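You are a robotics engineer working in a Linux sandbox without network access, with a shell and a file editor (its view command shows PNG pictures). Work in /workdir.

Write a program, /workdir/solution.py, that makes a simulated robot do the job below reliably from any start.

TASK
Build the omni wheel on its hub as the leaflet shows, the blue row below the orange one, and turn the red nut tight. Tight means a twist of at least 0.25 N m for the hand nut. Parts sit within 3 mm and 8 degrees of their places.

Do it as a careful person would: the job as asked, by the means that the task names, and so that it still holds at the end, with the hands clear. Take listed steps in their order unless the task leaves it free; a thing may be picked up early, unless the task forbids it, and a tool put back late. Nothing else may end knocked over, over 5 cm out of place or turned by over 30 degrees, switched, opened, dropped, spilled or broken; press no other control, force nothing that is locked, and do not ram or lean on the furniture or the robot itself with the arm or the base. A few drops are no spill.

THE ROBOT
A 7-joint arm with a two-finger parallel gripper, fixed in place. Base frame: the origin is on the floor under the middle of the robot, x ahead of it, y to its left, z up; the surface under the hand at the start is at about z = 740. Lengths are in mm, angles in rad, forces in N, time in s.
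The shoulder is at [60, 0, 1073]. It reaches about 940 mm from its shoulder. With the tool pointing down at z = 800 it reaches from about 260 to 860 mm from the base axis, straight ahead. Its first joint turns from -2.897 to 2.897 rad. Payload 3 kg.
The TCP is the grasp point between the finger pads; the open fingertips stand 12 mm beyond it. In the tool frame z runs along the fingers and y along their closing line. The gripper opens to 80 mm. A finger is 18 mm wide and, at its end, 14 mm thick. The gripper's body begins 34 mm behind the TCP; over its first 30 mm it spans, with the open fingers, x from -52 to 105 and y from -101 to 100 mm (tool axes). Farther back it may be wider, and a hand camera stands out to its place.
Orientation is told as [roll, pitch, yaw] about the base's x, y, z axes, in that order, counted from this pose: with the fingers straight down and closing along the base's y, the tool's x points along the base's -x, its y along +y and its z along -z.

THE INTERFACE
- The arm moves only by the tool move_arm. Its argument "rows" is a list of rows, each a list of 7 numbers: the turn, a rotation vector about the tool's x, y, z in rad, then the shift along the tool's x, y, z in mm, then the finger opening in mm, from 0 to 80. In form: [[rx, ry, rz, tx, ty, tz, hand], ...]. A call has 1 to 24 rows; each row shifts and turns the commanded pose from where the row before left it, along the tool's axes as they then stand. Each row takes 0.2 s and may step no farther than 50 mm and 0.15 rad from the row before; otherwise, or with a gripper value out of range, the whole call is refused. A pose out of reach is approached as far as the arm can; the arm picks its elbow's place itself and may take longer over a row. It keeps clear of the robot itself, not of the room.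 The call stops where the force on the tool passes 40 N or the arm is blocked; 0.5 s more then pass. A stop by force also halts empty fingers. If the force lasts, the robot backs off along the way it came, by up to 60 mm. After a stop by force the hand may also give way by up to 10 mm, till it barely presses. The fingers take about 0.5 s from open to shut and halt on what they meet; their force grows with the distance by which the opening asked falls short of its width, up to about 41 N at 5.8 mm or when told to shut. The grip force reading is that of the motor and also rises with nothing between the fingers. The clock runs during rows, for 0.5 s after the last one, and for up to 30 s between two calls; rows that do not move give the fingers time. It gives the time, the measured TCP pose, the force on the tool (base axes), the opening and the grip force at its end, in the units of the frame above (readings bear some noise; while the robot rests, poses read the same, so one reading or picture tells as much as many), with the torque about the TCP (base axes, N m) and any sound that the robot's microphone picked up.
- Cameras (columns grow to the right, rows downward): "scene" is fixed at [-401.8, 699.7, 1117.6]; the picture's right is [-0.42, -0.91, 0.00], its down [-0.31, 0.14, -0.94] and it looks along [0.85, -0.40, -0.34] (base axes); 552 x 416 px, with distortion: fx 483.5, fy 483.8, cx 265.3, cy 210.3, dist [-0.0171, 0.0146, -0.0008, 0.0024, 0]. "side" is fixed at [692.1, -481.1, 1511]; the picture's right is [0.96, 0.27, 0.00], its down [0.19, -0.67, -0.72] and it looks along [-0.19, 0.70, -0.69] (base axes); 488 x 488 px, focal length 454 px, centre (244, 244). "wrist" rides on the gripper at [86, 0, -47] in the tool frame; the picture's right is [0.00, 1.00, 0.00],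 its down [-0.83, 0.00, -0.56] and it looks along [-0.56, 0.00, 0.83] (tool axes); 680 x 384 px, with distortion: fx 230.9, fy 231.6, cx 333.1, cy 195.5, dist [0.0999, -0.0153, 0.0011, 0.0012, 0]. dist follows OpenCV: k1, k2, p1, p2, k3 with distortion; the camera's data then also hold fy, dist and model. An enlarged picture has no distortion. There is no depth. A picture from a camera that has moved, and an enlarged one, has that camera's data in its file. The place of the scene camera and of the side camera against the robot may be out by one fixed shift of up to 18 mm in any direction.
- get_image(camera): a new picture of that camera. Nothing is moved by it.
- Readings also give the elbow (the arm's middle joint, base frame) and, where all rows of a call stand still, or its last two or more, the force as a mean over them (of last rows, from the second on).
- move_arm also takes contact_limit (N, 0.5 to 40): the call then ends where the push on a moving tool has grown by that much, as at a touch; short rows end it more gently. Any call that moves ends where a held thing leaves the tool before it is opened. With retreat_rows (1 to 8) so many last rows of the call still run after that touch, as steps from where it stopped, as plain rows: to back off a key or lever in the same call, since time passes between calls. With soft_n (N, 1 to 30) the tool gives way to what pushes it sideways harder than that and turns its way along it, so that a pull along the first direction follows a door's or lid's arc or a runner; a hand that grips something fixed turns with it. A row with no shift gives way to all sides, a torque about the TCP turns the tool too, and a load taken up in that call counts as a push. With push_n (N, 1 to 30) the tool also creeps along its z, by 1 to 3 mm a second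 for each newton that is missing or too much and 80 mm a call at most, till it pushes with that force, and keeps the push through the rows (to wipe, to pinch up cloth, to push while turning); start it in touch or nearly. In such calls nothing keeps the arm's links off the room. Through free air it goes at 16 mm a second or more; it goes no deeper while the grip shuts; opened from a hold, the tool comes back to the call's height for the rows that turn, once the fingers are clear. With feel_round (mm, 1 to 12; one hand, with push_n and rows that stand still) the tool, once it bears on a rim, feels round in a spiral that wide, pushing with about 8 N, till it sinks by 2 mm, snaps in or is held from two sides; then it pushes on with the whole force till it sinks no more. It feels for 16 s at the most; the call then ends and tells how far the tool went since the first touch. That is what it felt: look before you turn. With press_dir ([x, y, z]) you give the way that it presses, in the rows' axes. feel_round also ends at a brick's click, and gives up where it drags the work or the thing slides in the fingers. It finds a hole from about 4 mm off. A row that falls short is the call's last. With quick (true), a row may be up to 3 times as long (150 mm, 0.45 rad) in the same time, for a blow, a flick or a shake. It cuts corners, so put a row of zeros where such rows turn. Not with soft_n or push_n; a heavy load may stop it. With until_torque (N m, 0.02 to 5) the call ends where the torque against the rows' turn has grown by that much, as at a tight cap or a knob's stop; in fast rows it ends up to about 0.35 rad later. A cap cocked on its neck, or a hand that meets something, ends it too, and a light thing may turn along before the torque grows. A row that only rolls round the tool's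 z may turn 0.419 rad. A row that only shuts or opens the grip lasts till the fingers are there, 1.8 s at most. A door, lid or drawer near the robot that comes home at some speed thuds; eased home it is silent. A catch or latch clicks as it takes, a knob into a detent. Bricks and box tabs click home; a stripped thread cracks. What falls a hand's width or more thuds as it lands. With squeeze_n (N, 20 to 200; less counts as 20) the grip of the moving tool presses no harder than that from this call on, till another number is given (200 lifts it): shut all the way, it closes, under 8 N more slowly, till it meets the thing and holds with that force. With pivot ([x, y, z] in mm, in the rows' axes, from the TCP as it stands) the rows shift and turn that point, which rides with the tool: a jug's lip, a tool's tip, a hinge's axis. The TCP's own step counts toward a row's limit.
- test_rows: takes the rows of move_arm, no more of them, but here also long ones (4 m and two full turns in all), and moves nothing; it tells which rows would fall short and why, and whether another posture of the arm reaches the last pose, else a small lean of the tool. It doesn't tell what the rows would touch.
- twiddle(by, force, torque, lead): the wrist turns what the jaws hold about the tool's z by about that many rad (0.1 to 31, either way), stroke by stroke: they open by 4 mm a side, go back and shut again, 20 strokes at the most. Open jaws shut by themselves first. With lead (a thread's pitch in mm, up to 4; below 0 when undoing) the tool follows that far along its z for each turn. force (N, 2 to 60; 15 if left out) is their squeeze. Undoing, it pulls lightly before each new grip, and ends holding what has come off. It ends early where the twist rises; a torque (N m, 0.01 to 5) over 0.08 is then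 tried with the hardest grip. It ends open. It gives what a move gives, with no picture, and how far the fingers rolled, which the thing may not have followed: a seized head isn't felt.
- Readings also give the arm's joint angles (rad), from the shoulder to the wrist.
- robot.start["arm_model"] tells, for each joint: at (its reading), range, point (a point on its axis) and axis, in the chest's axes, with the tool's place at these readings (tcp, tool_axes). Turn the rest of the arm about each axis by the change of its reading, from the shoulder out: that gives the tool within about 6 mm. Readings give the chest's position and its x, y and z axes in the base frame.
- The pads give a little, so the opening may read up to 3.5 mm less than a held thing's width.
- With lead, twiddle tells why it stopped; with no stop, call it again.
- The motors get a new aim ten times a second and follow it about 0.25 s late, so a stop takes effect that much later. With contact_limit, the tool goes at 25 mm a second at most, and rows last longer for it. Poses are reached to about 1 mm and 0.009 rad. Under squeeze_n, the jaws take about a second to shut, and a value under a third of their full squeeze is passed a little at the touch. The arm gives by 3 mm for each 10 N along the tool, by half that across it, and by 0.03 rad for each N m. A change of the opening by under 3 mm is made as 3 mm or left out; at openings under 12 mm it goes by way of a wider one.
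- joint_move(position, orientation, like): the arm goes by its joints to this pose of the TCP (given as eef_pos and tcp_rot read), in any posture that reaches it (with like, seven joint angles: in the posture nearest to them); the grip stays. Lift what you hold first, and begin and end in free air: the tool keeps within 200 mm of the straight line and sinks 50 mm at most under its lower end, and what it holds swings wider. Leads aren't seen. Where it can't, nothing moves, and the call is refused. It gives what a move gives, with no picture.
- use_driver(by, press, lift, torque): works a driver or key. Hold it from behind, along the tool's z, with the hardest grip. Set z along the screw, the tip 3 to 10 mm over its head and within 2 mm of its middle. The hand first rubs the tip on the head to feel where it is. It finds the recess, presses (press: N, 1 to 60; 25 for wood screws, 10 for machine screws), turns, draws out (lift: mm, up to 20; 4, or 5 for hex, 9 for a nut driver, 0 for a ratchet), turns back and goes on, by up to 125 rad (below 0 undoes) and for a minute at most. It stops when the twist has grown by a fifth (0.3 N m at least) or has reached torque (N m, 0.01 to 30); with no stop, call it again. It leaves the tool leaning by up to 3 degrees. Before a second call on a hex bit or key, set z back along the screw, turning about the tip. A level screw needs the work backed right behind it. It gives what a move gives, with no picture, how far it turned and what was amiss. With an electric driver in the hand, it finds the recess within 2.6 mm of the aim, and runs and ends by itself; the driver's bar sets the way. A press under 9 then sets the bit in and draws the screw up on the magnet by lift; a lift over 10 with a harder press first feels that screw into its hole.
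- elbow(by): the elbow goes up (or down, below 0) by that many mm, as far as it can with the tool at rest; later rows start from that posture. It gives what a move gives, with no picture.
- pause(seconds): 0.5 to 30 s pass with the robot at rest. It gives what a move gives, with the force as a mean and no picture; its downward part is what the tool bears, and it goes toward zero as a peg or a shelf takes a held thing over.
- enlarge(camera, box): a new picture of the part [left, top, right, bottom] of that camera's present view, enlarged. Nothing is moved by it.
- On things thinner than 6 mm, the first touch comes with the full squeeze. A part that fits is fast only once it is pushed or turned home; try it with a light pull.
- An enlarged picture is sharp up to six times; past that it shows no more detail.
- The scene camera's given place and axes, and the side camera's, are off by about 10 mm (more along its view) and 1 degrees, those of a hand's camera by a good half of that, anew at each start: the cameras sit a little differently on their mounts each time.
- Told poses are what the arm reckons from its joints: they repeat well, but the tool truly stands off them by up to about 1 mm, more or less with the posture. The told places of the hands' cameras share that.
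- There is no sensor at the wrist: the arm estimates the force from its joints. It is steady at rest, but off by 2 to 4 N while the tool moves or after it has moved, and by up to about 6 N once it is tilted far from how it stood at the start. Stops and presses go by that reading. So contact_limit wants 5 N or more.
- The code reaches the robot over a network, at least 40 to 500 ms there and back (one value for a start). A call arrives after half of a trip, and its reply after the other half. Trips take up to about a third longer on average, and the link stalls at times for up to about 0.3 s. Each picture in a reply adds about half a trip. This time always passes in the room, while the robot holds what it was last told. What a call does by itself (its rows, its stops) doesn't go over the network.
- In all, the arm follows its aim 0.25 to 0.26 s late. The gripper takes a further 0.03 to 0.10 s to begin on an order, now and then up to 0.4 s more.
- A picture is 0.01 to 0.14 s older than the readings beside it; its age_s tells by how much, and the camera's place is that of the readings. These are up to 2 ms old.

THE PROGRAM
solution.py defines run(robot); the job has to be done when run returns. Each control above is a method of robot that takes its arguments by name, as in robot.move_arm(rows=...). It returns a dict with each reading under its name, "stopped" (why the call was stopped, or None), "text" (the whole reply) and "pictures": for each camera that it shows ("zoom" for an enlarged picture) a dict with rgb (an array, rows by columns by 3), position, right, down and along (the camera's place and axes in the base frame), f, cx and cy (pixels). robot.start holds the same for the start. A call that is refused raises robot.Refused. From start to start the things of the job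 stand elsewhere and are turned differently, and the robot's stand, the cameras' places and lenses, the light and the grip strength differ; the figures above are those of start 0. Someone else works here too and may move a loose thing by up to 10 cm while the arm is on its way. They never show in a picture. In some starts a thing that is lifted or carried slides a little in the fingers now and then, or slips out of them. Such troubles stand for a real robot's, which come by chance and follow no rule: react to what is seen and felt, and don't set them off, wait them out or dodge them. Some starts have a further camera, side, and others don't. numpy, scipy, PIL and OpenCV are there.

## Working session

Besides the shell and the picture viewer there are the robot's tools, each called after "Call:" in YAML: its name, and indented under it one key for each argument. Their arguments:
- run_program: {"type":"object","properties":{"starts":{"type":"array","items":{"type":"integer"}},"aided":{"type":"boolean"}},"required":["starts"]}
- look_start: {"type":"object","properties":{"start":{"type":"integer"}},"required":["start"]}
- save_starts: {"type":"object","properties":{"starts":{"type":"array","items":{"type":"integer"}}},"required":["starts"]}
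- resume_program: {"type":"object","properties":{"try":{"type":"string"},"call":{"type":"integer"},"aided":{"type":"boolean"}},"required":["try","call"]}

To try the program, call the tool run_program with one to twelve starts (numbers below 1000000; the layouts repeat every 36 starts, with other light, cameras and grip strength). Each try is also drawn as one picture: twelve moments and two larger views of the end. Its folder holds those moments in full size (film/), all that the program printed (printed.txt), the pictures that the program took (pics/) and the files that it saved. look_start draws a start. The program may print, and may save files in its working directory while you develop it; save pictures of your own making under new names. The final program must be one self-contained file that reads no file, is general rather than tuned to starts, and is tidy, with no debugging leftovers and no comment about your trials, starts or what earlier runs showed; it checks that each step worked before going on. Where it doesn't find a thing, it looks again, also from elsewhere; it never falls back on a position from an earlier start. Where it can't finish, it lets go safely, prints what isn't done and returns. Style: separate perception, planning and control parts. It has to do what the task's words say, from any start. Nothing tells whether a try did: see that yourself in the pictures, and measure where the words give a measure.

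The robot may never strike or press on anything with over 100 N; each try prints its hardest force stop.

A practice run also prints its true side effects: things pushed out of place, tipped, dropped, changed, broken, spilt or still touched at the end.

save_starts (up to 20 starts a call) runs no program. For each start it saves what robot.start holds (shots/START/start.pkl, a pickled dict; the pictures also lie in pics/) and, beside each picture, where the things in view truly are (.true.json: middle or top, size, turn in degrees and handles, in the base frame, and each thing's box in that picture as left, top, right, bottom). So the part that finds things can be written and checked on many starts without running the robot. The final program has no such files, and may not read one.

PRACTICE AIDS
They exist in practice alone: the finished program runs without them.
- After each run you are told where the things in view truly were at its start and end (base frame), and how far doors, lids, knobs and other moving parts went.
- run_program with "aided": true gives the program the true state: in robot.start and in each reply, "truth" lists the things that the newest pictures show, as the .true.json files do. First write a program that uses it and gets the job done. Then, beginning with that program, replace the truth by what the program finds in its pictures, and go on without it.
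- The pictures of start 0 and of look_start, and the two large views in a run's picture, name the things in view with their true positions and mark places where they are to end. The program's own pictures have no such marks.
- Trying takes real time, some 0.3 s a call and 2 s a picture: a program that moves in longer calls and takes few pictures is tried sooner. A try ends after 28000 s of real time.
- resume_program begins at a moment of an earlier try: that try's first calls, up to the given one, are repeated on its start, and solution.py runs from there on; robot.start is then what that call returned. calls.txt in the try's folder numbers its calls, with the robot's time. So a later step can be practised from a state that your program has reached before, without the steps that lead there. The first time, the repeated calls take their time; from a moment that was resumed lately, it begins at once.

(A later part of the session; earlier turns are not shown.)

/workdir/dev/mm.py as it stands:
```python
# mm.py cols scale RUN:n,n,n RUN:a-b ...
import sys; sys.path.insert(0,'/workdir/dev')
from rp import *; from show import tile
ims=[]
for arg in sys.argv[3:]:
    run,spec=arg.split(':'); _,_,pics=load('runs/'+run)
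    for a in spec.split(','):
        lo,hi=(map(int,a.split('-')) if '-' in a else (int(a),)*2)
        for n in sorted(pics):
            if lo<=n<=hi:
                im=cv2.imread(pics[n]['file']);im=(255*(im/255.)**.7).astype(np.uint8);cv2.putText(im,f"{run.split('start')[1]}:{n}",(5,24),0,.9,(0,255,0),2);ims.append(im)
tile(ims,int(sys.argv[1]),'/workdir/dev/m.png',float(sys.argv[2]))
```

Call:
run_program:
  starts: [25,28,30,1,3,8,9,10,12,13,14,15]

```text
start 25: the program ran to its end; ended at 1161 s after 744 calls; force stops 0; side effects: none; picture: runs/020_start25/film.png
truly, at the start (base frame, mm): slotted carrier middle [528.0, 138.0, 747.0], turned 158.0 degrees; wheel roller middle [488.0, -392.0, 751.0], turned -52.0 degrees; wheel roller middle [763.0, -488.0, 751.0], turned -31.0 degrees; wheel roller middle [574.0, -311.0, 755.0], turned 8.0 degrees; wheel roller middle [494.0, -169.0, 751.0], turned -151.0 degrees; wheel roller middle [705.0, -163.0, 751.0], turned 20.0 degrees; wheel roller middle [533.0, -229.0, 751.0], turned 18.0 degrees; plain cover middle [544.0, 399.0, 744.0], turned 51.0 degrees; slotted carrier middle [733.0, 146.0, 747.0], turned -86.0 degrees; wheel roller middle [822.0, -169.0, 751.0], turned -94.0 degrees; wheel roller middle [508.0, -32.0, 751.0], turned -11.0 degrees; wheel roller middle [799.0, -24.0, 751.0], turned 72.0 degrees; wheel roller middle [580.0, -24.0, 751.0], turned 179.0 degrees; wheel roller middle [795.0, -299.0, 751.0], turned -45.0 degrees; wheel roller middle [681.0, -97.0, 759.0], turned 176.0 degrees; plain cover middle [816.0, 346.0, 744.0], turned -79.0 degrees
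truly, at the end (base frame, mm): slotted carrier middle [675.0, -40.0, 781.0], turned 148.0 degrees; wheel roller middle [610.0, -40.0, 808.0], turned -91.0 degrees; wheel roller middle [707.0, -96.0, 808.0], turned -151.0 degrees; wheel roller middle [642.0, -96.0, 808.0], turned 149.0 degrees; wheel roller middle [673.0, -105.0, 785.0], turned 178.0 degrees; wheel roller middle [732.0, -9.0, 785.0], turned 118.0 degrees; wheel roller middle [730.0, -74.0, 785.0], turned 57.0 degrees; plain cover middle [675.0, -40.0, 792.0], turned 28.0 degrees; slotted carrier middle [675.0, -40.0, 804.0], turned -91.0 degrees; wheel roller middle [617.0, -71.0, 785.0], turned -62.0 degrees; wheel roller middle [619.0, -6.0, 785.0], turned 58.0 degrees; wheel roller middle [644.0, 17.0, 808.0], turned 29.0 degrees; wheel roller middle [678.0, 25.0, 785.0], turned 178.0 degrees; wheel roller middle [740.0, -40.0, 808.0], turned -91.0 degrees; wheel roller middle [707.0, 16.0, 808.0], turned 149.0 degrees; plain cover middle [675.0, -40.0, 815.0], turned -91.0 degrees
[744 1160s] The wheel is built and its nut is tight.

start 28: the program ran to its end; ended at 962 s after 648 calls; force stops 0; side effects: none; picture: runs/020_start28/film.png
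truly, at the start (base frame, mm): slotted carrier middle [152.0, 422.0, 747.0], turned -44.0 degrees; wheel roller middle [653.0, 46.0, 751.0], turned -75.0 degrees; wheel roller middle [343.0, 207.0, 751.0], turned 118.0 degrees; wheel roller middle [479.0, -9.0, 751.0], turned 39.0 degrees; wheel roller middle [503.0, 380.0, 751.0], turned 70.0 degrees; wheel roller middle [251.0, 245.0, 751.0], turned -92.0 degrees; wheel roller middle [421.0, 463.0, 751.0], turned -45.0 degrees; plain cover middle [-39.0, 580.0, 744.0], turned 112.0 degrees; slotted carrier middle [262.0, 646.0, 747.0], turned 48.0 degrees; wheel roller middle [271.0, 369.0, 751.0], turned -70.0 degrees; wheel roller middle [303.0, 421.0, 754.0], turned 140.0 degrees; wheel roller middle [405.0, 335.0, 759.0], turned -150.0 degrees; wheel roller middle [300.0, 290.0, 751.0], turned 145.0 degrees; wheel roller middle [731.0, 244.0, 751.0], turned 132.0 degrees; wheel roller middle [291.0, 155.0, 751.0], turned 58.0 degrees; plain cover middle [112.0, 793.0, 744.0], turned -12.0 degrees
truly, at the end (base frame, mm): slotted carrier middle [364.0, 378.0, 781.0], turned -47.0 degrees; wheel roller middle [379.0, 316.0, 808.0], turned 13.0 degrees; wheel roller middle [319.0, 425.0, 785.0], turned -137.0 degrees; wheel roller middle [318.0, 333.0, 808.0], turned 133.0 degrees; wheel roller middle [426.0, 394.0, 785.0], turned 104.0 degrees; wheel roller middle [301.0, 363.0, 785.0], turned -77.0 degrees; wheel roller middle [345.0, 316.0, 785.0], turned 163.0 degrees; plain cover middle [364.0, 378.0, 792.0], turned 73.0 degrees; slotted carrier middle [364.0, 378.0, 804.0], turned 13.0 degrees; wheel roller middle [411.0, 423.0, 808.0], turned -46.0 degrees; wheel roller middle [349.0, 441.0, 808.0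], turned -167.0 degrees; wheel roller middle [382.0, 440.0, 785.0], turned -17.0 degrees; wheel roller middle [409.0, 332.0, 785.0], turned -136.0 degrees; wheel roller middle [302.0, 397.0, 808.0], turned 73.0 degrees; wheel roller middle [426.0, 360.0, 808.0], turned 73.0 degrees; plain cover middle [364.0, 378.0, 815.0], turned -47.0 degrees
[648 962s] The wheel is built and its nut is tight.

start 30: the program ran to its end; ended at 786 s after 545 calls; force stops 0; side effects: none; picture: runs/020_start30/film.png
truly, at the start (base frame, mm): slotted carrier middle [327.0, 164.0, 747.0], turned -50.0 degrees; wheel roller middle [343.0, -409.0, 751.0], turned -44.0 degrees; wheel roller middle [376.0, -500.0, 751.0], turned -116.0 degrees; wheel roller middle [429.0, -404.0, 751.0], turned 77.0 degrees; wheel roller middle [501.0, 64.0, 759.0], turned 178.0 degrees; wheel roller middle [388.0, -68.0, 751.0], turned 52.0 degrees; wheel roller middle [295.0, -215.0, 751.0], turned 134.0 degrees; plain cover middle [349.0, 394.0, 744.0], turned -102.0 degrees; slotted carrier middle [558.0, 187.0, 747.0], turned -77.0 degrees; wheel roller middle [617.0, 37.0, 751.0], turned 179.0 degrees; wheel roller middle [304.0, -6.0, 751.0], turned -110.0 degrees; wheel roller middle [303.0, -316.0, 751.0], turned 120.0 degrees; wheel roller middle [586.0, -181.0, 751.0], turned 94.0 degrees; wheel roller middle [573.0, -401.0, 751.0], turned 37.0 degrees; wheel roller middle [564.0, -61.0, 751.0], turned -173.0 degrees; plain cover middle [531.0, 400.0, 744.0], turned -81.0 degrees
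truly, at the end (base frame, mm): slotted carrier middle [475.0, 10.0, 781.0], turned -91.0 degrees; wheel roller middle [442.0, -46.0, 808.0], turned -30.0 degrees; wheel roller middle [507.0, -46.0, 808.0], turned 30.0 degrees; wheel roller middle [442.0, 66.0, 808.0], turned 30.0 degrees; wheel roller middle [418.0, -21.0, 785.0], turned 119.0 degrees; wheel roller middle [533.0, 41.0, 785.0], turned 119.0 degrees; wheel roller middle [473.0, -54.0, 785.0], turned 179.0 degrees; plain cover middle [475.0, 10.0, 792.0], turned -151.0 degrees; slotted carrier middle [475.0, 10.0, 804.0], turned -90.0 degrees; wheel roller middle [477.0, 75.0, 785.0], turned 178.0 degrees; wheel roller middle [540.0, 10.0, 808.0], turned -90.0 degrees; wheel roller middle [508.0, 66.0, 808.0], turned 150.0 degrees; wheel roller middle [419.0, 44.0, 785.0], turned -122.0 degrees; wheel roller middle [410.0, 10.0, 808.0], turned 90.0 degrees; wheel roller middle [530.0, -23.0, 785.0], turned -121.0 degrees; plain cover middle [475.0, 10.0, 815.0], turned -150.0 degrees
[545 786s] The wheel is built and its nut is tight.

start 1: the program ran to its end; ended at 1036 s after 659 calls; force stops 0; side effects: none; picture: runs/020_start1/film.png
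truly, at the start (base frame, mm): slotted carrier middle [230.0, 380.0, 747.0], turned -47.0 degrees; wheel roller middle [345.0, 254.0, 751.0], turned 43.0 degrees; wheel roller middle [448.0, 253.0, 751.0], turned 33.0 degrees; wheel roller middle [835.0, 35.0, 751.0], turned -66.0 degrees; wheel roller middle [385.0, 200.0, 751.0], turned -168.0 degrees; wheel roller middle [367.0, 340.0, 751.0], turned -29.0 degrees; wheel roller middle [601.0, 332.0, 751.0], turned -130.0 degrees; plain cover middle [62.0, 618.0, 744.0], turned 162.0 degrees; slotted carrier middle [381.0, 526.0, 747.0], turned -32.0 degrees; wheel roller middle [405.0, 123.0, 751.0], turned -58.0 degrees; wheel roller middle [460.0, 158.0, 751.0], turned 92.0 degrees; wheel roller middle [787.0, 191.0, 751.0], turned -141.0 degrees; wheel roller middle [502.0, 445.0, 751.0], turned 38.0 degrees; wheel roller middle [663.0, 318.0, 751.0], turned -170.0 degrees; wheel roller middle [754.0, 285.0, 751.0], turned 83.0 degrees; plain cover middle [304.0, 760.0, 744.0], turned -7.0 degrees
truly, at the end (base frame, mm): slotted carrier middle [470.0, 343.0, 781.0], turned -46.0 degrees; wheel roller middle [407.0, 327.0, 785.0], turned 104.0 degrees; wheel roller middle [409.0, 361.0, 808.0], turned 73.0 degrees; wheel roller middle [485.0, 280.0, 808.0], turned 13.0 degrees; wheel roller middle [452.0, 281.0, 785.0], turned 164.0 degrees; wheel roller middle [533.0, 359.0, 785.0], turned -76.0 degrees; wheel roller middle [426.0, 390.0, 785.0], turned -136.0 degrees; plain cover middle [470.0, 343.0, 792.0], turned 134.0 degrees; slotted carrier middle [470.0, 343.0, 804.0], turned -47.0 degrees; wheel roller middle [517.0, 387.0, 808.0], turned -47.0 degrees; wheel roller middle [515.0, 297.0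, 785.0], turned 44.0 degrees; wheel roller middle [423.0, 298.0, 808.0], turned -46.0 degrees; wheel roller middle [489.0, 405.0, 785.0], turned -16.0 degrees; wheel roller middle [532.0, 325.0, 808.0], turned -107.0 degrees; wheel roller middle [456.0, 406.0, 808.0], turned -167.0 degrees; plain cover middle [470.0, 343.0, 815.0], turned -47.0 degrees
[659 1036s] The wheel is built and its nut is tight.

start 3: the program ran to its end; ended at 878 s after 651 calls; force stops 0; side effects: none; picture: runs/020_start3/film.png
truly, at the start (base frame, mm): slotted carrier middle [328.0, 370.0, 747.0], turned 33.0 degrees; wheel roller middle [572.0, 241.0, 751.0], turned 161.0 degrees; wheel roller middle [648.0, 3.0, 751.0], turned -50.0 degrees; wheel roller middle [537.0, 87.0, 751.0], turned 177.0 degrees; wheel roller middle [581.0, 460.0, 751.0], turned 48.0 degrees; wheel roller middle [921.0, 135.0, 751.0], turned 59.0 degrees; wheel roller middle [690.0, 364.0, 751.0], turned -169.0 degrees; plain cover middle [165.0, 529.0, 744.0], turned -40.0 degrees; slotted carrier middle [475.0, 504.0, 747.0], turned -49.0 degrees; wheel roller middle [501.0, 178.0, 751.0], turned 171.0 degrees; wheel roller middle [819.0, 71.0, 751.0], turned -133.0 degrees; wheel roller middle [737.0, 314.0, 751.0], turned -52.0 degrees; wheel roller middle [636.0, 415.0, 751.0], turned 133.0 degrees; wheel roller middle [905.0, 211.0, 751.0], turned -155.0 degrees; wheel roller middle [454.0, 250.0, 751.0], turned 86.0 degrees; plain cover middle [370.0, 761.0, 744.0], turned 166.0 degrees
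truly, at the end (base frame, mm): slotted carrier middle [541.0, 343.0, 781.0], turned 13.0 degrees; wheel roller middle [589.0, 387.0, 808.0], turned 132.0 degrees; wheel roller middle [527.0, 406.0, 808.0], turned 13.0 degrees; wheel roller middle [586.0, 296.0, 785.0], turned 43.0 degrees; wheel roller middle [604.0, 358.0, 785.0], turned 103.0 degrees; wheel roller middle [603.0, 324.0, 808.0], turned 73.0 degrees; wheel roller middle [496.0, 390.0, 785.0], turned -137.0 degrees; plain cover middle [541.0, 343.0, 792.0], turned -107.0 degrees; slotted carrier middle [541.0, 343.0, 804.0], turned -47.0 degrees; wheel roller middle [478.0, 329.0, 785.0], turned -77.0 degrees; wheel roller middle [479.0, 362.0, 808.0], turned -107.0 degrees; wheel roller middle [523.0, 280.0, 785.0], turned -17.0 degrees; wheel roller middle [493.0, 300.0, 808.0], turned 132.0 degrees; wheel roller middle [554.0, 280.0, 808.0], turned -167.0 degrees; wheel roller middle [560.0, 405.0, 785.0], turned -17.0 degrees; plain cover middle [541.0, 343.0, 815.0], turned 133.0 degrees
[651 878s] The wheel is built and its nut is tight.

start 8: the program ran to its end; ended at 905 s after 620 calls; force stops 0; side effects: none; picture: runs/020_start8/film.png
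truly, at the start (base frame, mm): slotted carrier middle [273.0, 435.0, 747.0], turned 129.0 degrees; wheel roller middle [565.0, 387.0, 751.0], turned 26.0 degrees; wheel roller middle [494.0, 144.0, 751.0], turned 59.0 degrees; wheel roller middle [438.0, 220.0, 751.0], turned -27.0 degrees; wheel roller middle [817.0, 273.0, 751.0], turned 112.0 degrees; wheel roller middle [563.0, 78.0, 751.0], turned 59.0 degrees; wheel roller middle [728.0, 103.0, 751.0], turned 78.0 degrees; plain cover middle [116.0, 600.0, 744.0], turned -38.0 degrees; slotted carrier middle [367.0, 612.0, 747.0], turned -57.0 degrees; wheel roller middle [503.0, 500.0, 751.0], turned 161.0 degrees; wheel roller middle [482.0, 275.0, 751.0], turned -38.0 degrees; wheel roller middle [622.0, 15.0, 751.0], turned -52.0 degrees; wheel roller middle [598.0, 482.0, 751.0], turned -147.0 degrees; wheel roller middle [378.0, 313.0, 751.0], turned -110.0 degrees; wheel roller middle [830.0, 176.0, 751.0], turned 34.0 degrees; plain cover middle [205.0, 793.0, 744.0], turned 145.0 degrees
truly, at the end (base frame, mm): slotted carrier middle [471.0, 414.0, 781.0], turned 134.0 degrees; wheel roller middle [408.0, 397.0, 785.0], turned -76.0 degrees; wheel roller middle [516.0, 366.0, 785.0], turned 44.0 degrees; wheel roller middle [453.0, 351.0, 785.0], turned -16.0 degrees; wheel roller middle [408.0, 431.0, 808.0], turned -105.0 degrees; wheel roller middle [454.0, 476.0, 808.0], turned 15.0 degrees; wheel roller middle [425.0, 367.0, 808.0], turned 135.0 degrees; plain cover middle [471.0, 413.0, 792.0], turned -106.0 degrees; slotted carrier middle [470.0, 413.0, 804.0], turned -45.0 degrees; wheel roller middle [515.0, 459.0, 808.0], turned 135.0 degrees; wheel roller middle [489.0, 476.0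, 785.0], turned -16.0 degrees; wheel roller middle [487.0, 351.0, 808.0], turned 15.0 degrees; wheel roller middle [425.0, 460.0, 785.0], turned -136.0 degrees; wheel roller middle [533.0, 430.0, 785.0], turned -77.0 degrees; wheel roller middle [532.0, 396.0, 808.0], turned 75.0 degrees; plain cover middle [470.0, 414.0, 815.0], turned 135.0 degrees
[620 905s] The wheel is built and its nut is tight.

start 9: the program ran to its end; ended at 917 s after 545 calls; force stops 0; side effects: none; picture: runs/020_start9/film.png
truly, at the start (base frame, mm): slotted carrier middle [244.0, 364.0, 747.0], turned 132.0 degrees; wheel roller middle [395.0, 290.0, 751.0], turned -102.0 degrees; wheel roller middle [540.0, 386.0, 751.0], turned -56.0 degrees; wheel roller middle [682.0, 347.0, 751.0], turned 174.0 degrees; wheel roller middle [795.0, 309.0, 751.0], turned 54.0 degrees; wheel roller middle [460.0, 102.0, 751.0], turned -58.0 degrees; wheel roller middle [525.0, 156.0, 751.0], turned 177.0 degrees; plain cover middle [98.0, 514.0, 744.0], turned 18.0 degrees; slotted carrier middle [398.0, 489.0, 747.0], turned -10.0 degrees; wheel roller middle [355.0, 203.0, 751.0], turned 111.0 degrees; wheel roller middle [713.0, 259.0, 751.0], turned 73.0 degrees; wheel roller middle [583.0, 106.0, 755.0], turned 49.0 degrees; wheel roller middle [515.0, 46.0, 751.0], turned -87.0 degrees; wheel roller middle [849.0, 220.0, 751.0], turned -42.0 degrees; wheel roller middle [709.0, -83.0, 751.0], turned -128.0 degrees; plain cover middle [240.0, 694.0, 744.0], turned -18.0 degrees
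truly, at the end (base frame, mm): slotted carrier middle [506.0, 308.0, 781.0], turned 74.0 degrees; wheel roller middle [551.0, 261.0, 785.0], turned -136.0 degrees; wheel roller middle [442.0, 323.0, 808.0], turned -104.0 degrees; wheel roller middle [523.0, 370.0, 785.0], turned 164.0 degrees; wheel roller middle [487.0, 370.0, 808.0], turned 16.0 degrees; wheel roller middle [443.0, 291.0, 785.0], turned -76.0 degrees; wheel roller middle [569.0, 323.0, 785.0], turned -76.0 degrees; plain cover middle [506.0, 308.0, 792.0], turned -46.0 degrees; slotted carrier middle [506.0, 308.0, 804.0], turned -44.0 degrees; wheel roller middle [461.0, 354.0, 785.0], turned -136.0 degrees; wheel roller middle [488.0, 245.0, 785.0], turned -16.0 degrees; wheel roller middle [550.0, 354.0, 808.0], turned -44.0 degrees; wheel roller middle [568.0, 292.0, 808.0], turned -104.0 degrees; wheel roller middle [461.0, 261.0, 808.0], turned 136.0 degrees; wheel roller middle [523.0, 246.0, 808.0], turned -164.0 degrees; plain cover middle [506.0, 308.0, 815.0], turned -43.0 degrees
[545 917s] The wheel is built and its nut is tight.

start 10: the program ran to its end; ended at 1469 s after 1042 calls; force stops 0; side effects: none; picture: runs/020_start10/film.png
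truly, at the start (base frame, mm): slotted carrier middle [345.0, 260.0, 747.0], turned -117.0 degrees; wheel roller middle [610.0, 358.0, 751.0], turned 130.0 degrees; wheel roller middle [730.0, 263.0, 751.0], turned -155.0 degrees; wheel roller middle [501.0, 54.0, 751.0], turned -175.0 degrees; wheel roller middle [655.0, 83.0, 755.0], turned 11.0 degrees; wheel roller middle [425.0, 135.0, 751.0], turned -24.0 degrees; wheel roller middle [677.0, -20.0, 751.0], turned 135.0 degrees; plain cover middle [188.0, 582.0, 744.0], turned -137.0 degrees; slotted carrier middle [398.0, 495.0, 747.0], turned -62.0 degrees; wheel roller middle [857.0, 262.0, 751.0], turned -36.0 degrees; wheel roller middle [576.0, 429.0, 751.0], turned 19.0 degrees; wheel roller middle [516.0, 240.0, 751.0], turned 25.0 degrees; wheel roller middle [866.0, 48.0, 751.0], turned 59.0 degrees; wheel roller middle [659.0, 192.0, 755.0], turned -132.0 degrees; wheel roller middle [598.0, -53.0, 751.0], turned -32.0 degrees; plain cover middle [362.0, 744.0, 744.0], turned 44.0 degrees
truly, at the end (base frame, mm): slotted carrier middle [470.0, 343.0, 781.0], turned -102.0 degrees; wheel roller middle [484.0, 406.0, 785.0], turned 168.0 degrees; wheel roller middle [457.0, 280.0, 785.0], turned 168.0 degrees; wheel roller middle [518.0, 300.0, 785.0], turned -132.0 degrees; wheel roller middle [426.0, 295.0, 808.0], turned -42.0 degrees; wheel roller middle [422.0, 387.0, 785.0], turned 48.0 degrees; wheel roller middle [450.0, 404.0, 808.0], turned -162.0 degrees; plain cover middle [470.0, 343.0, 792.0], turned -162.0 degrees; slotted carrier middle [470.0, 343.0, 804.0], turned -42.0 degrees; wheel roller middle [490.0, 281.0, 808.0], turned 18.0 degrees; wheel roller middle [532.0, 363.0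, 785.0], turned 108.0 degrees; wheel roller middle [409.0, 324.0, 785.0], turned -72.0 degrees; wheel roller middle [407.0, 356.0, 808.0], turned 78.0 degrees; wheel roller middle [659.0, 192.0, 755.0], turned -132.0 degrees; wheel roller middle [513.0, 391.0, 808.0], turned -41.0 degrees; plain cover middle [362.0, 744.0, 744.0], turned 44.0 degrees
[634 805s] Trying again: there is no clear way.
[646 854s] Trying again: there is no clear way.
[658 902s] Trying again: there is no clear way.
[843 1204s] Trying again: there is no clear way.
[1042 1469s] Stopped at the orange row's rollers: the part can't be found.

start 12: the program ran to its end; ended at 847 s after 581 calls; force stops 0; side effects: none; picture: runs/020_start12/film.png
truly, at the start (base frame, mm): slotted carrier middle [284.0, 439.0, 747.0], turned -47.0 degrees; wheel roller middle [396.0, 327.0, 751.0], turned -60.0 degrees; wheel roller middle [871.0, 151.0, 751.0], turned 14.0 degrees; wheel roller middle [534.0, 220.0, 755.0], turned -141.0 degrees; wheel roller middle [753.0, 296.0, 751.0], turned -101.0 degrees; wheel roller middle [862.0, 56.0, 751.0], turned -100.0 degrees; wheel roller middle [522.0, 305.0, 751.0], turned -140.0 degrees; plain cover middle [160.0, 647.0, 744.0], turned -59.0 degrees; slotted carrier middle [400.0, 572.0, 747.0], turned -129.0 degrees; wheel roller middle [441.0, 153.0, 751.0], turned 100.0 degrees; wheel roller middle [825.0, 203.0, 751.0], turned -110.0 degrees; wheel roller middle [584.0, 31.0, 751.0], turned -173.0 degrees; wheel roller middle [626.0, 423.0, 751.0], turned 33.0 degrees; wheel roller middle [396.0, 212.0, 751.0], turned -142.0 degrees; wheel roller middle [454.0, 251.0, 751.0], turned 33.0 degrees; plain cover middle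 [275.0, 803.0, 744.0], turned -139.0 degrees
truly, at the end (base frame, mm): slotted carrier middle [471.0, 414.0, 781.0], turned -46.0 degrees; wheel roller middle [533.0, 430.0, 785.0], turned -76.0 degrees; wheel roller middle [408.0, 428.0, 808.0], turned -104.0 degrees; wheel roller middle [489.0, 352.0, 808.0], turned -164.0 degrees; wheel roller middle [516.0, 367.0, 785.0], turned -136.0 degrees; wheel roller middle [426.0, 367.0, 808.0], turned -44.0 degrees; wheel roller middle [452.0, 476.0, 808.0], turned -164.0 degrees; plain cover middle [471.0, 414.0, 792.0], turned -106.0 degrees; slotted carrier middle [470.0, 414.0, 804.0], turned -164.0 degrees; wheel roller middle [454.0, 351.0, 785.0], turned 165.0 degrees; wheel roller middle [514.0, 461.0, 808.0], turned -44.0 degrees; wheel roller middle [533.0, 399.0, 808.0], turned -104.0 degrees; wheel roller middle [488.0, 476.0, 785.0], turned -15.0 degrees; wheel roller middle [408.0, 397.0, 785.0], turned -76.0 degrees; wheel roller middle [426.0, 460.0, 785.0], turned 44.0 degrees; plain cover middle [470.0, 414.0, 815.0], turned -103.0 degrees
[581 847s] The wheel is built and its nut is tight.

start 13: the program ran to its end; ended at 1390 s after 1115 calls; force stops 0; side effects: none; picture: runs/020_start13/film.png
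truly, at the start (base frame, mm): slotted carrier middle [177.0, 431.0, 747.0], turned 86.0 degrees; wheel roller middle [277.0, 318.0, 751.0], turned -131.0 degrees; wheel roller middle [359.0, 310.0, 751.0], turned 106.0 degrees; wheel roller middle [562.0, 155.0, 755.0], turned 80.0 degrees; wheel roller middle [572.0, 374.0, 751.0], turned -50.0 degrees; wheel roller middle [542.0, 14.0, 751.0], turned -94.0 degrees; wheel roller middle [579.0, 437.0, 751.0], turned 123.0 degrees; plain cover middle [67.0, 664.0, 744.0], turned 145.0 degrees; slotted carrier middle [351.0, 571.0, 747.0], turned -63.0 degrees; wheel roller middle [388.0, 181.0, 751.0], turned -164.0 degrees; wheel roller middle [454.0, 130.0, 751.0], turned 153.0 degrees; wheel roller middle [787.0, 173.0, 751.0], turned -169.0 degrees; wheel roller middle [487.0, 56.0, 751.0], turned 34.0 degrees; wheel roller middle [795.0, 46.0, 751.0], turned 128.0 degrees; wheel roller middle [428.0, 257.0, 751.0], turned 48.0 degrees; plain cover middle [251.0, 752.0, 744.0], turned -52.0 degrees
truly, at the end (base frame, mm): slotted carrier middle [435.0, 378.0, 781.0], turned 75.0 degrees; wheel roller middle [389.0, 424.0, 785.0], turned 45.0 degrees; wheel roller middle [482.0, 332.0, 785.0], turned 45.0 degrees; wheel roller middle [700.0, 49.0, 755.0], turned 102.0 degrees; wheel roller middle [451.0, 441.0, 785.0], turned -15.0 degrees; wheel roller middle [480.0, 426.0, 808.0], turned -44.0 degrees; wheel roller middle [373.0, 395.0, 808.0], turned 76.0 degrees; plain cover middle [435.0, 378.0, 792.0], turned 75.0 degrees; slotted carrier middle [435.0, 379.0, 804.0], turned -104.0 degrees; wheel roller middle [372.0, 361.0, 785.0], turned -74.0 degrees; wheel roller middle [418.0, 315.0, 785.0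], turned 166.0 degrees; wheel roller middle [418.0, 442.0, 808.0], turned -164.0 degrees; wheel roller middle [499.0, 363.0, 808.0], turned 76.0 degrees; wheel roller middle [391.0, 332.0, 808.0], turned 136.0 degrees; wheel roller middle [498.0, 396.0, 785.0], turned 105.0 degrees; plain cover middle [251.0, 752.0, 744.0], turned -52.0 degrees
g.
[685 845s] Trying again: the fingers met something.
[704 872s] Trying again: the fingers met something.
[797 990s] Trying again: the fingers met something.
[815 1016s] Trying again: the fingers met something.
[907 1133s] Trying again: the fingers met something.
[925 1158s] Trying again: the fingers met something.
[1091 1360s] Trying again: the fingers met something.
[1111 1386s] Trying again: the fingers met something.
[1115 1390s] Stopped at the orange row's rollers: it went wrong too often.

start 14: the program ran to its end; ended at 701 s after 497 calls; force stops 0; side effects: none; picture: runs/020_start14/film.png
truly, at the start (base frame, mm): slotted carrier middle [165.0, 449.0, 747.0], turned 122.0 degrees; wheel roller middle [771.0, 176.0, 751.0], turned 57.0 degrees; wheel roller middle [389.0, 269.0, 751.0], turned 89.0 degrees; wheel roller middle [342.0, 161.0, 751.0], turned 135.0 degrees; wheel roller middle [449.0, 469.0, 751.0], turned 84.0 degrees; wheel roller middle [291.0, 291.0, 751.0], turned -164.0 degrees; wheel roller middle [419.0, 71.0, 751.0], turned -138.0 degrees; plain cover middle [-6.0, 586.0, 744.0], turned -89.0 degrees; slotted carrier middle [323.0, 565.0, 747.0], turned -42.0 degrees; wheel roller middle [450.0, 28.0, 751.0], turned -108.0 degrees; wheel roller middle [766.0, 257.0, 751.0], turned -6.0 degrees; wheel roller middle [505.0, 374.0, 751.0], turned -110.0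 degrees; wheel roller middle [718.0, 221.0, 751.0], turned 128.0 degrees; wheel roller middle [587.0, 343.0, 751.0], turned -99.0 degrees; wheel roller middle [658.0, 301.0, 751.0], turned -85.0 degrees; plain cover middle [122.0, 747.0, 744.0], turned 127.0 degrees
truly, at the end (base frame, mm): slotted carrier middle [364.0, 379.0, 781.0], turned 74.0 degrees; wheel roller middle [426.0, 360.0, 808.0], turned 73.0 degrees; wheel roller middle [409.0, 332.0, 785.0], turned 44.0 degrees; wheel roller middle [302.0, 362.0, 785.0], turned -76.0 degrees; wheel roller middle [382.0, 441.0, 785.0], turned 164.0 degrees; wheel roller middle [427.0, 395.0, 785.0], turned -76.0 degrees; wheel roller middle [349.0, 441.0, 808.0], turned -167.0 degrees; plain cover middle [364.0, 378.0, 792.0], turned -106.0 degrees; slotted carrier middle [364.0, 378.0, 804.0], turned -47.0 degrees; wheel roller middle [302.0, 396.0, 808.0], turned -107.0 degrees; wheel roller middle [378.0, 315.0, 808.0], turned 13.0 degrees; wheel roller middle [319.0, 425.0, 785.0], turned -136.0 degrees; wheel roller middle [317.0, 334.0, 808.0], turned -47.0 degrees; wheel roller middle [346.0, 316.0, 785.0], turned -16.0 degrees; wheel roller middle [411.0, 423.0, 808.0], turned -47.0 degrees; plain cover middle [364.0, 378.0, 815.0], turned 73.0 degrees
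[497 701s] The wheel is built and its nut is tight.

start 15: the program ran to its end; ended at 947 s after 668 calls; force stops 0; side effects: none; picture: runs/020_start15/film.png
truly, at the start (base frame, mm): slotted carrier middle [353.0, 250.0, 747.0], turned 136.0 degrees; wheel roller middle [464.0, 100.0, 751.0], turned 22.0 degrees; wheel roller middle [862.0, -67.0, 751.0], turned -61.0 degrees; wheel roller middle [436.0, 166.0, 751.0], turned 11.0 degrees; wheel roller middle [509.0, 51.0, 751.0], turned 102.0 degrees; wheel roller middle [716.0, 182.0, 755.0], turned 29.0 degrees; wheel roller middle [806.0, 182.0, 751.0], turned 146.0 degrees; plain cover middle [120.0, 524.0, 744.0], turned 15.0 degrees; slotted carrier middle [432.0, 499.0, 747.0], turned 147.0 degrees; wheel roller middle [563.0, 428.0, 751.0], turned 150.0 degrees; wheel roller middle [591.0, 347.0, 751.0], turned 97.0 degrees; wheel roller middle [759.0, 0.0, 751.0], turned 72.0 degrees; wheel roller middle [540.0, 197.0, 751.0], turned -142.0 degrees; wheel roller middle [715.0, 322.0, 751.0], turned -105.0 degrees; wheel roller middle [852.0, 106.0, 751.0], turned -40.0 degrees; plain cover middle [375.0, 760.0, 744.0], turned -23.0 degrees
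truly, at the end (base frame, mm): slotted carrier middle [505.0, 308.0, 781.0], turned 133.0 degrees; wheel roller middle [442.0, 292.0, 785.0], turned 103.0 degrees; wheel roller middle [458.0, 264.0, 808.0], turned -46.0 degrees; wheel roller middle [524.0, 370.0, 785.0], turned -17.0 degrees; wheel roller middle [550.0, 260.0, 785.0], turned 43.0 degrees; wheel roller middle [520.0, 244.0, 808.0], turned 13.0 degrees; wheel roller middle [567.0, 289.0, 808.0], turned -107.0 degrees; plain cover middle [505.0, 308.0, 792.0], turned -47.0 degrees; slotted carrier middle [506.0, 308.0, 804.0], turned 133.0 degrees; wheel roller middle [568.0, 323.0, 785.0], turned -77.0 degrees; wheel roller middle [486.0, 246.0, 785.0], turned 163.0 degrees; wheel roller middle [491.0, 371.0, 808.0], turned -167.0 degrees; wheel roller middle [552.0, 352.0, 808.0], turned -47.0 degrees; wheel roller middle [460.0, 355.0, 785.0], turned -136.0 degrees; wheel roller middle [444.0, 327.0, 808.0], turned -106.0 degrees; plain cover middle [506.0, 308.0, 815.0], turned -47.0 degrees
[631 895s] Trying again: the nut doesn't get tight.
[668 947s] The wheel is built and its nut is tight.
```

```bash
cd /workdir; for s in 25 28 30 1 3 8 9 10 12 13 14 15; do echo "== $s"; grep -h "Trying\|gone\|MISS\|NOPINS\|UNWIND\|REFUSED\|stop: [^tc]" runs/020_start$s/log.txt | cut -c1-110 | head -24; done
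```

```text
== 25
[246 385s]   MISS dz -2.8 q 0.94 kin [-0.3  0.6  1.8]
[285 432s]  gone
[401 584s]  gone
[742 1158s]   stop: stopped in row 5: the torque grew by the amount asked; the commanded pose is now the measu
== 28
[143 233s]  gone
[403 543s] UNWIND [0.764, -0.3, 0.012, 2.299, 0.0, 1.141, -0.333]
[516 674s]   MISS dz -1.6 q 0.82 kin [0.4 0.6 2.6]
[617 809s]   stop: stopped in row 5: the force on the tool changed by as much as was asked; the commanded pos 
[646 960s]   stop: stopped in row 10: the torque grew by the amount asked; the commanded pose is now the meas 
== 30
[274 350s]   stop: stopped in row 8: the force on the tool changed by as much as was asked; the commanded pos 
[464 580s] UNWIND [0.679, -0.3, 0.028, 2.3, 0.007, 1.14, 0.232]
[511 637s]   stop: stopped in row 5: the force on the tool changed by as much as was asked; the commanded pos 
[543 784s]   stop: stopped in row 4: the torque grew by the amount asked; the commanded pose is now the measu 
== 1
[467 674s] UNWIND [0.353, -0.297, -0.009, 2.299, -0.003, 1.143, -2.082]
[598 847s]   stop: stopped in row 10: it sank and bears again, or is held from two sides; the commanded pose  
[657 1033s]   stop: stopped in row 9: the torque grew by the amount asked; the commanded pose is now the measu
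== 3
[53 82s]  gone
[142 184s]   MISS dz -2.1 q 0.91 kin [ 0.2 -0.   1.2]
[247 285s]   MISS dz -1.7 q 0.77 kin [-0.2 -0.2  2.1]
[311 355s]   stop: stopped in row 8: the force on the tool changed by as much as was asked; the commanded pos 
[312 364s]   stop: stopped in row 10: it sank and bears again, or is held from two sides; the commanded pose  
[499 596s]  gone
[649 876s]   stop: stopped in row 5: the torque grew by the amount asked; the commanded pose is now the measu 
== 8
[305 411s]   MISS dz -2.5 q 0.87 kin [ 0.1 -0.2  2. ]
[618 902s]   stop: stopped in row 8: the torque grew by the amount asked; the commanded pose is now the measu 
== 9
[487 731s]   stop: stopped in row 3: the force on the tool changed by as much as was asked; the commanded pos 
[515 771s]   stop: stopped in row 5: the force on the tool changed by as much as was asked; the commanded pos 
[543 914s]   stop: stopped in row 10: the torque grew by the amount asked; the commanded pose is now the meas 
== 10
[433 531s]  gone
[442 538s]  gone
[482 592s]   MISS dz -1.8 q 0.81 kin [-1.2  0.4  0.1]
[492 601s]   MISS dz -3.6 q 0.81 kin [0.1 0.4 2. ]
[598 740s]  gone
[631 789s]  gone
[634 805s] Trying again: there is no clear way.
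[646 854s] Trying again: there is no clear way.
[658 902s] Trying again: there is no clear way.
[676 988s]  gone
[751 1097s]  gone
[760 1103s]  gone
[834 1195s]  gone
[843 1204s] Trying again: there is no clear way.
[887 1278s] UNWIND [0.665, -0.298, 0.023, 1.997, 0.007, 1.443, -0.206]
[894 1289s]  gone
[968 1383s]  gone
[977 1390s]  gone
== 12
[579 844s]   stop: stopped in row 8: the torque grew by the amount asked; the commanded pose is now the measu 
== 13
[167 217s]  gone
[314 380s]   stop: stopped in row 6: the force on the tool changed by as much as was asked; the commanded pos 
[448 542s]   stop: stopped in row 8: the force on the tool changed by as much as was asked; the commanded pos 
[461 553s]   stop: stopped in row 6: the force on the tool changed by as much as was asked; the commanded pos 
[461 553s] Trying again: the fingers met something.
[480 578s]   stop: stopped in row 6: the force on the tool changed by as much as was asked; the commanded pos 
[480 578s] Trying again: the fingers met something.
[572 697s]   stop: stopped in row 6: the force on the tool changed by as much as was asked; the commanded pos 
[572 697s] Trying again: the fingers met something.
[592 726s]   stop: stopped in row 5: the force on the tool changed by as much as was asked; the commanded pos 
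[592 726s] Trying again: the fingers met something.
[685 845s]   stop: stopped in row 6: the force on the tool changed by as much as was asked; the commanded pos 
[685 845s] Trying again: the fingers met something.
[704 872s]   stop: stopped in row 7: the force on the tool changed by as much as was asked; the commanded pos 
[704 872s] Trying again: the fingers met something.
[797 990s]   stop: stopped in row 6: the force on the tool changed by as much as was asked; the commanded pos 
[797 990s] Trying again: the fingers met something.
[815 1016s]   stop: stopped in row 7: the force on the tool changed by as much as was asked; the commanded pos
[815 1016s] Trying again: the fingers met something.
[907 1133s]   stop: stopped in row 6: the force on the tool changed by as much as was asked; the commanded pos
[907 1133s] Trying again: the fingers met something.
[925 1158s]   stop: stopped in row 6: the force on the tool changed by as much as was asked; the commanded pos
[925 1158s] Trying again: the fingers met something.
[1011 1264s]  gone
== 14
[437 513s]   stop: stopped in row 3: the force on the tool changed by as much as was asked; the commanded pos 
[438 520s]   stop: stopped in row 10: it sank and bears again, or is held from two sides; the commanded pose  
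[495 699s]   stop: stopped in row 8: the torque grew by the amount asked; the commanded pose is now the measu 
== 15
[631 895s] Trying again: the nut doesn't get tight.
[666 944s]   stop: stopped in row 8: the torque grew by the amount asked; the commanded pose is now the measu 
```

```bash
cd /workdir && cat dev/lg.sh; grep "rack\|stock" runs/020_start10/log.txt | cut -c1-900; sh dev/lg.sh 020_start10 590 700 170 | head -60
```

```text
# lg.sh RUN A B : log lines between call numbers
awk -F'[[ ]' -v a=$2 -v b=$3 '$2>=a && $2<=b' runs/$1/log.txt | cut -c1-${4:-170}
[28 46s] rack [625.3 149.9 740.9] yaw 44.6 tilt 0.0 q 0.82
[120 180s] stock roller [729. 261. 752.] 0.92; roller [610. 357. 752.] 0.96; roller [575. 428. 752.] 0.96; roller [676. -20. 752.] 0.97; roller [597. -53. 752.] 0.98; roller [501.  54. 752.] 0.94; roller [654.  83. 756.] 0.87; roller [425. 135. 752.] 0.97; roller [865.  46. 752.] 0.96; nut [825.  97. 741.] 0.58; blueCarrier [345. 259. 741.] 0.97; blueCover [187. 582. 740.] 0.94; orangeCover [362. 744. 740.] 0.93; roller [855. 262. 752.] 0.96; roller [659. 191. 756.] 0.93; roller [256. 429. 752.] 0.97; orangeCarrier [396. 548. 741.] 0.92
[598 740s]  gone
[631 789s]  gone
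[634 805s] Trying again: there is no clear way.
[643 832s] ONHUB orangeCarrier [469.7 342.3 798. ] yaw 47.8 tilt 0.1 q 0.86 dz 0.2 dyaw 0.1
[643 832s] SEAT 0 True off [0.2 0.3 0. ] axle 0.1 q 0.62
[643 832s] SEAT 1 True off [-0.1 -0.  -0. ] axle -0.1 q 0.59
[643 832s] SEAT 2 True off [ 1.2  0.5 -0. ] axle 0.7 q 0.57
[643 832s] SEAT 3 True off [-1.4 -0.4 -0. ] axle -0.5 q 0.60
[643 832s] SEAT 4 True off [-0.5 -0.3 -0. ] axle 0.0 q 0.44
[643 832s] SEAT 5 False off [-0.3  0.5  0. ] axle -2.4 q 0.14
[643 832s] strays 
[646 854s] Trying again: there is no clear way.
[655 880s] ONHUB orangeCarrier [469.7 342.4 797.5] yaw 47.8 tilt 0.0 q 0.87 dz -0.3 dyaw -0.0
[655 880s] SEAT 0 True off [0.5 0.2 0. ] axle 0.5 q 0.60
[655 880s] SEAT 1 True off [-0.2 -0.2 -0. ] axle -0.3 q 0.57
[655 880s] SEAT 2 True off [ 0.6  0.5 -0. ] axle 0.5 q 0.54
[655 880s] SEAT 3 True off [ 0.  -0.3 -0. ] axle 0.2 q 0.53
[655 880s] SEAT 4 True off [-0.9 -0.3 -0. ] axle -0.3 q 0.51
[655 880s] SEAT 5 False off [-1.  -0.1  0. ] axle -1.4 q 0.13
[655 880s] strays 
[658 902s] Trying again: there is no clear way.
[667 927s] ONHUB orangeCarrier [469.5 342.4 797.5] yaw 47.7 tilt 0.1 q 0.86 dz -0.3 dyaw -0.0
[667 927s] SEAT 0 True off [ 0.3 -0.1  0. ] axle 0.2 q 0.57
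[667 927s] SEAT 1 True off [-0.3 -0.3  0. ] axle -0.2 q 0.59
[667 927s] SEAT 2 True off [ 0.5  0.4 -0. ] axle 0.6 q 0.54
[667 927s] SEAT 3 True off [ 0.1 -0.2 -0. ] axle 0.4 q 0.63
[667 927s] SEAT 4 True off [-1.  -0.4 -0. ] axle -0.7 q 0.52
[667 927s] SEAT 5 False off [-0.6  0.9  0. ] axle -3.3 q 0.11
[667 927s] strays 
[673 986s]  measured False roller [499.  273.9 763.1] yaw 41.4 tilt 5.2 q 0.75 fit 0.00
[676 988s]  gone
```

```bash
cd /workdir && grep "measured\|gone\|picked\|released roller \[[0-9. ]* 75" runs/020_start10/log.txt | awk -F'[[ ]' '$2>400' | cut -c1-150 | head -50; python dev/mm.py 4 0.55 020_start10:425-442,590-600,625-634
```

```text
[405 498s]  measured roller [865.7  47.5 751.6] yaw 59.0 tilt 0.5 q 0.97
[409 504s]  picked final=True gap 20.0 open 34 tilt 9 hand [-1.   0.   5.9] yaw 180
[430 529s]  measured False roller [657.2 193.5 757.8] yaw 53.2 tilt 9.0 q 0.95 fit 0.30
[433 531s]  gone
[439 536s]  measured False roller [658.3 192.8 757.2] yaw 53.0 tilt 9.6 q 0.98 fit 0.35
[442 538s]  gone
[448 553s]  measured roller [654.6  83.8 755.4] yaw 10.8 tilt 0.7 q 0.56
[452 559s]  picked final=False gap 39.2 open 55 tilt 1 hand [0. 0. 6.] yaw 112
[457 566s]  released roller [756.3  28.4 752. ] yaw 0.2 tilt 0.3 q 0.00
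[466 574s]  measured roller [755.2  28.2 751.7] yaw 171.5 tilt 2.1 q 0.88
[470 580s]  picked final=True gap 20.0 open 34 tilt 2 hand [0. 0. 6.] yaw -0
[511 625s]  measured roller [855.7 260.4 751.8] yaw 135.9 tilt 2.4 q 0.68
[514 630s]  measured roller [855.8 260.6 751.8] yaw 135.5 tilt 2.6 q 0.74
[518 636s]  picked final=False gap 48.2 open 62 tilt 19 hand [-0.8  2.8  8. ] yaw 106
[523 644s]  released roller [756.1  27.7 752.4] yaw 135.0 tilt 0.3 q 0.00
[532 652s]  measured roller [762.1  35.3 751.8] yaw 141.7 tilt 2.5 q 0.97
[537 660s]  picked final=True gap 20.0 open 34 tilt 3 hand [0. 0. 6.] yaw 180
[598 740s]  gone
[631 789s]  gone
[673 986s]  measured False roller [499.  273.9 763.1] yaw 41.4 tilt 5.2 q 0.75 fit 0.00
[676 988s]  gone
[748 1095s]  measured False roller [656.2 194.1 761.5] yaw 49.2 tilt 0.3 q 0.90 fit 0.33
[751 1097s]  gone
[757 1101s]  measured False roller [658.3 192.3 755.6] yaw 48.4 tilt 0.1 q 0.97 fit 0.30
[760 1103s]  gone
[831 1193s]  measured False roller [658.5 192.8 757.3] yaw 52.3 tilt 6.7 q 1.00 fit 0.25
[834 1195s]  gone
[843 1204s]  measured roller [653.1 196.8 757.1] yaw 42.0 tilt 5.0 q 0.45
[894 1289s]  gone
[965 1381s]  measured False roller [658.1 192.1 755.6] yaw 48.2 tilt 0.1 q 0.95 fit 0.32
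[968 1383s]  gone
[974 1388s]  measured False roller [658.2 192.1 755.6] yaw 48.3 tilt 0.1 q 0.90 fit 0.37
[977 1390s]  gone
```

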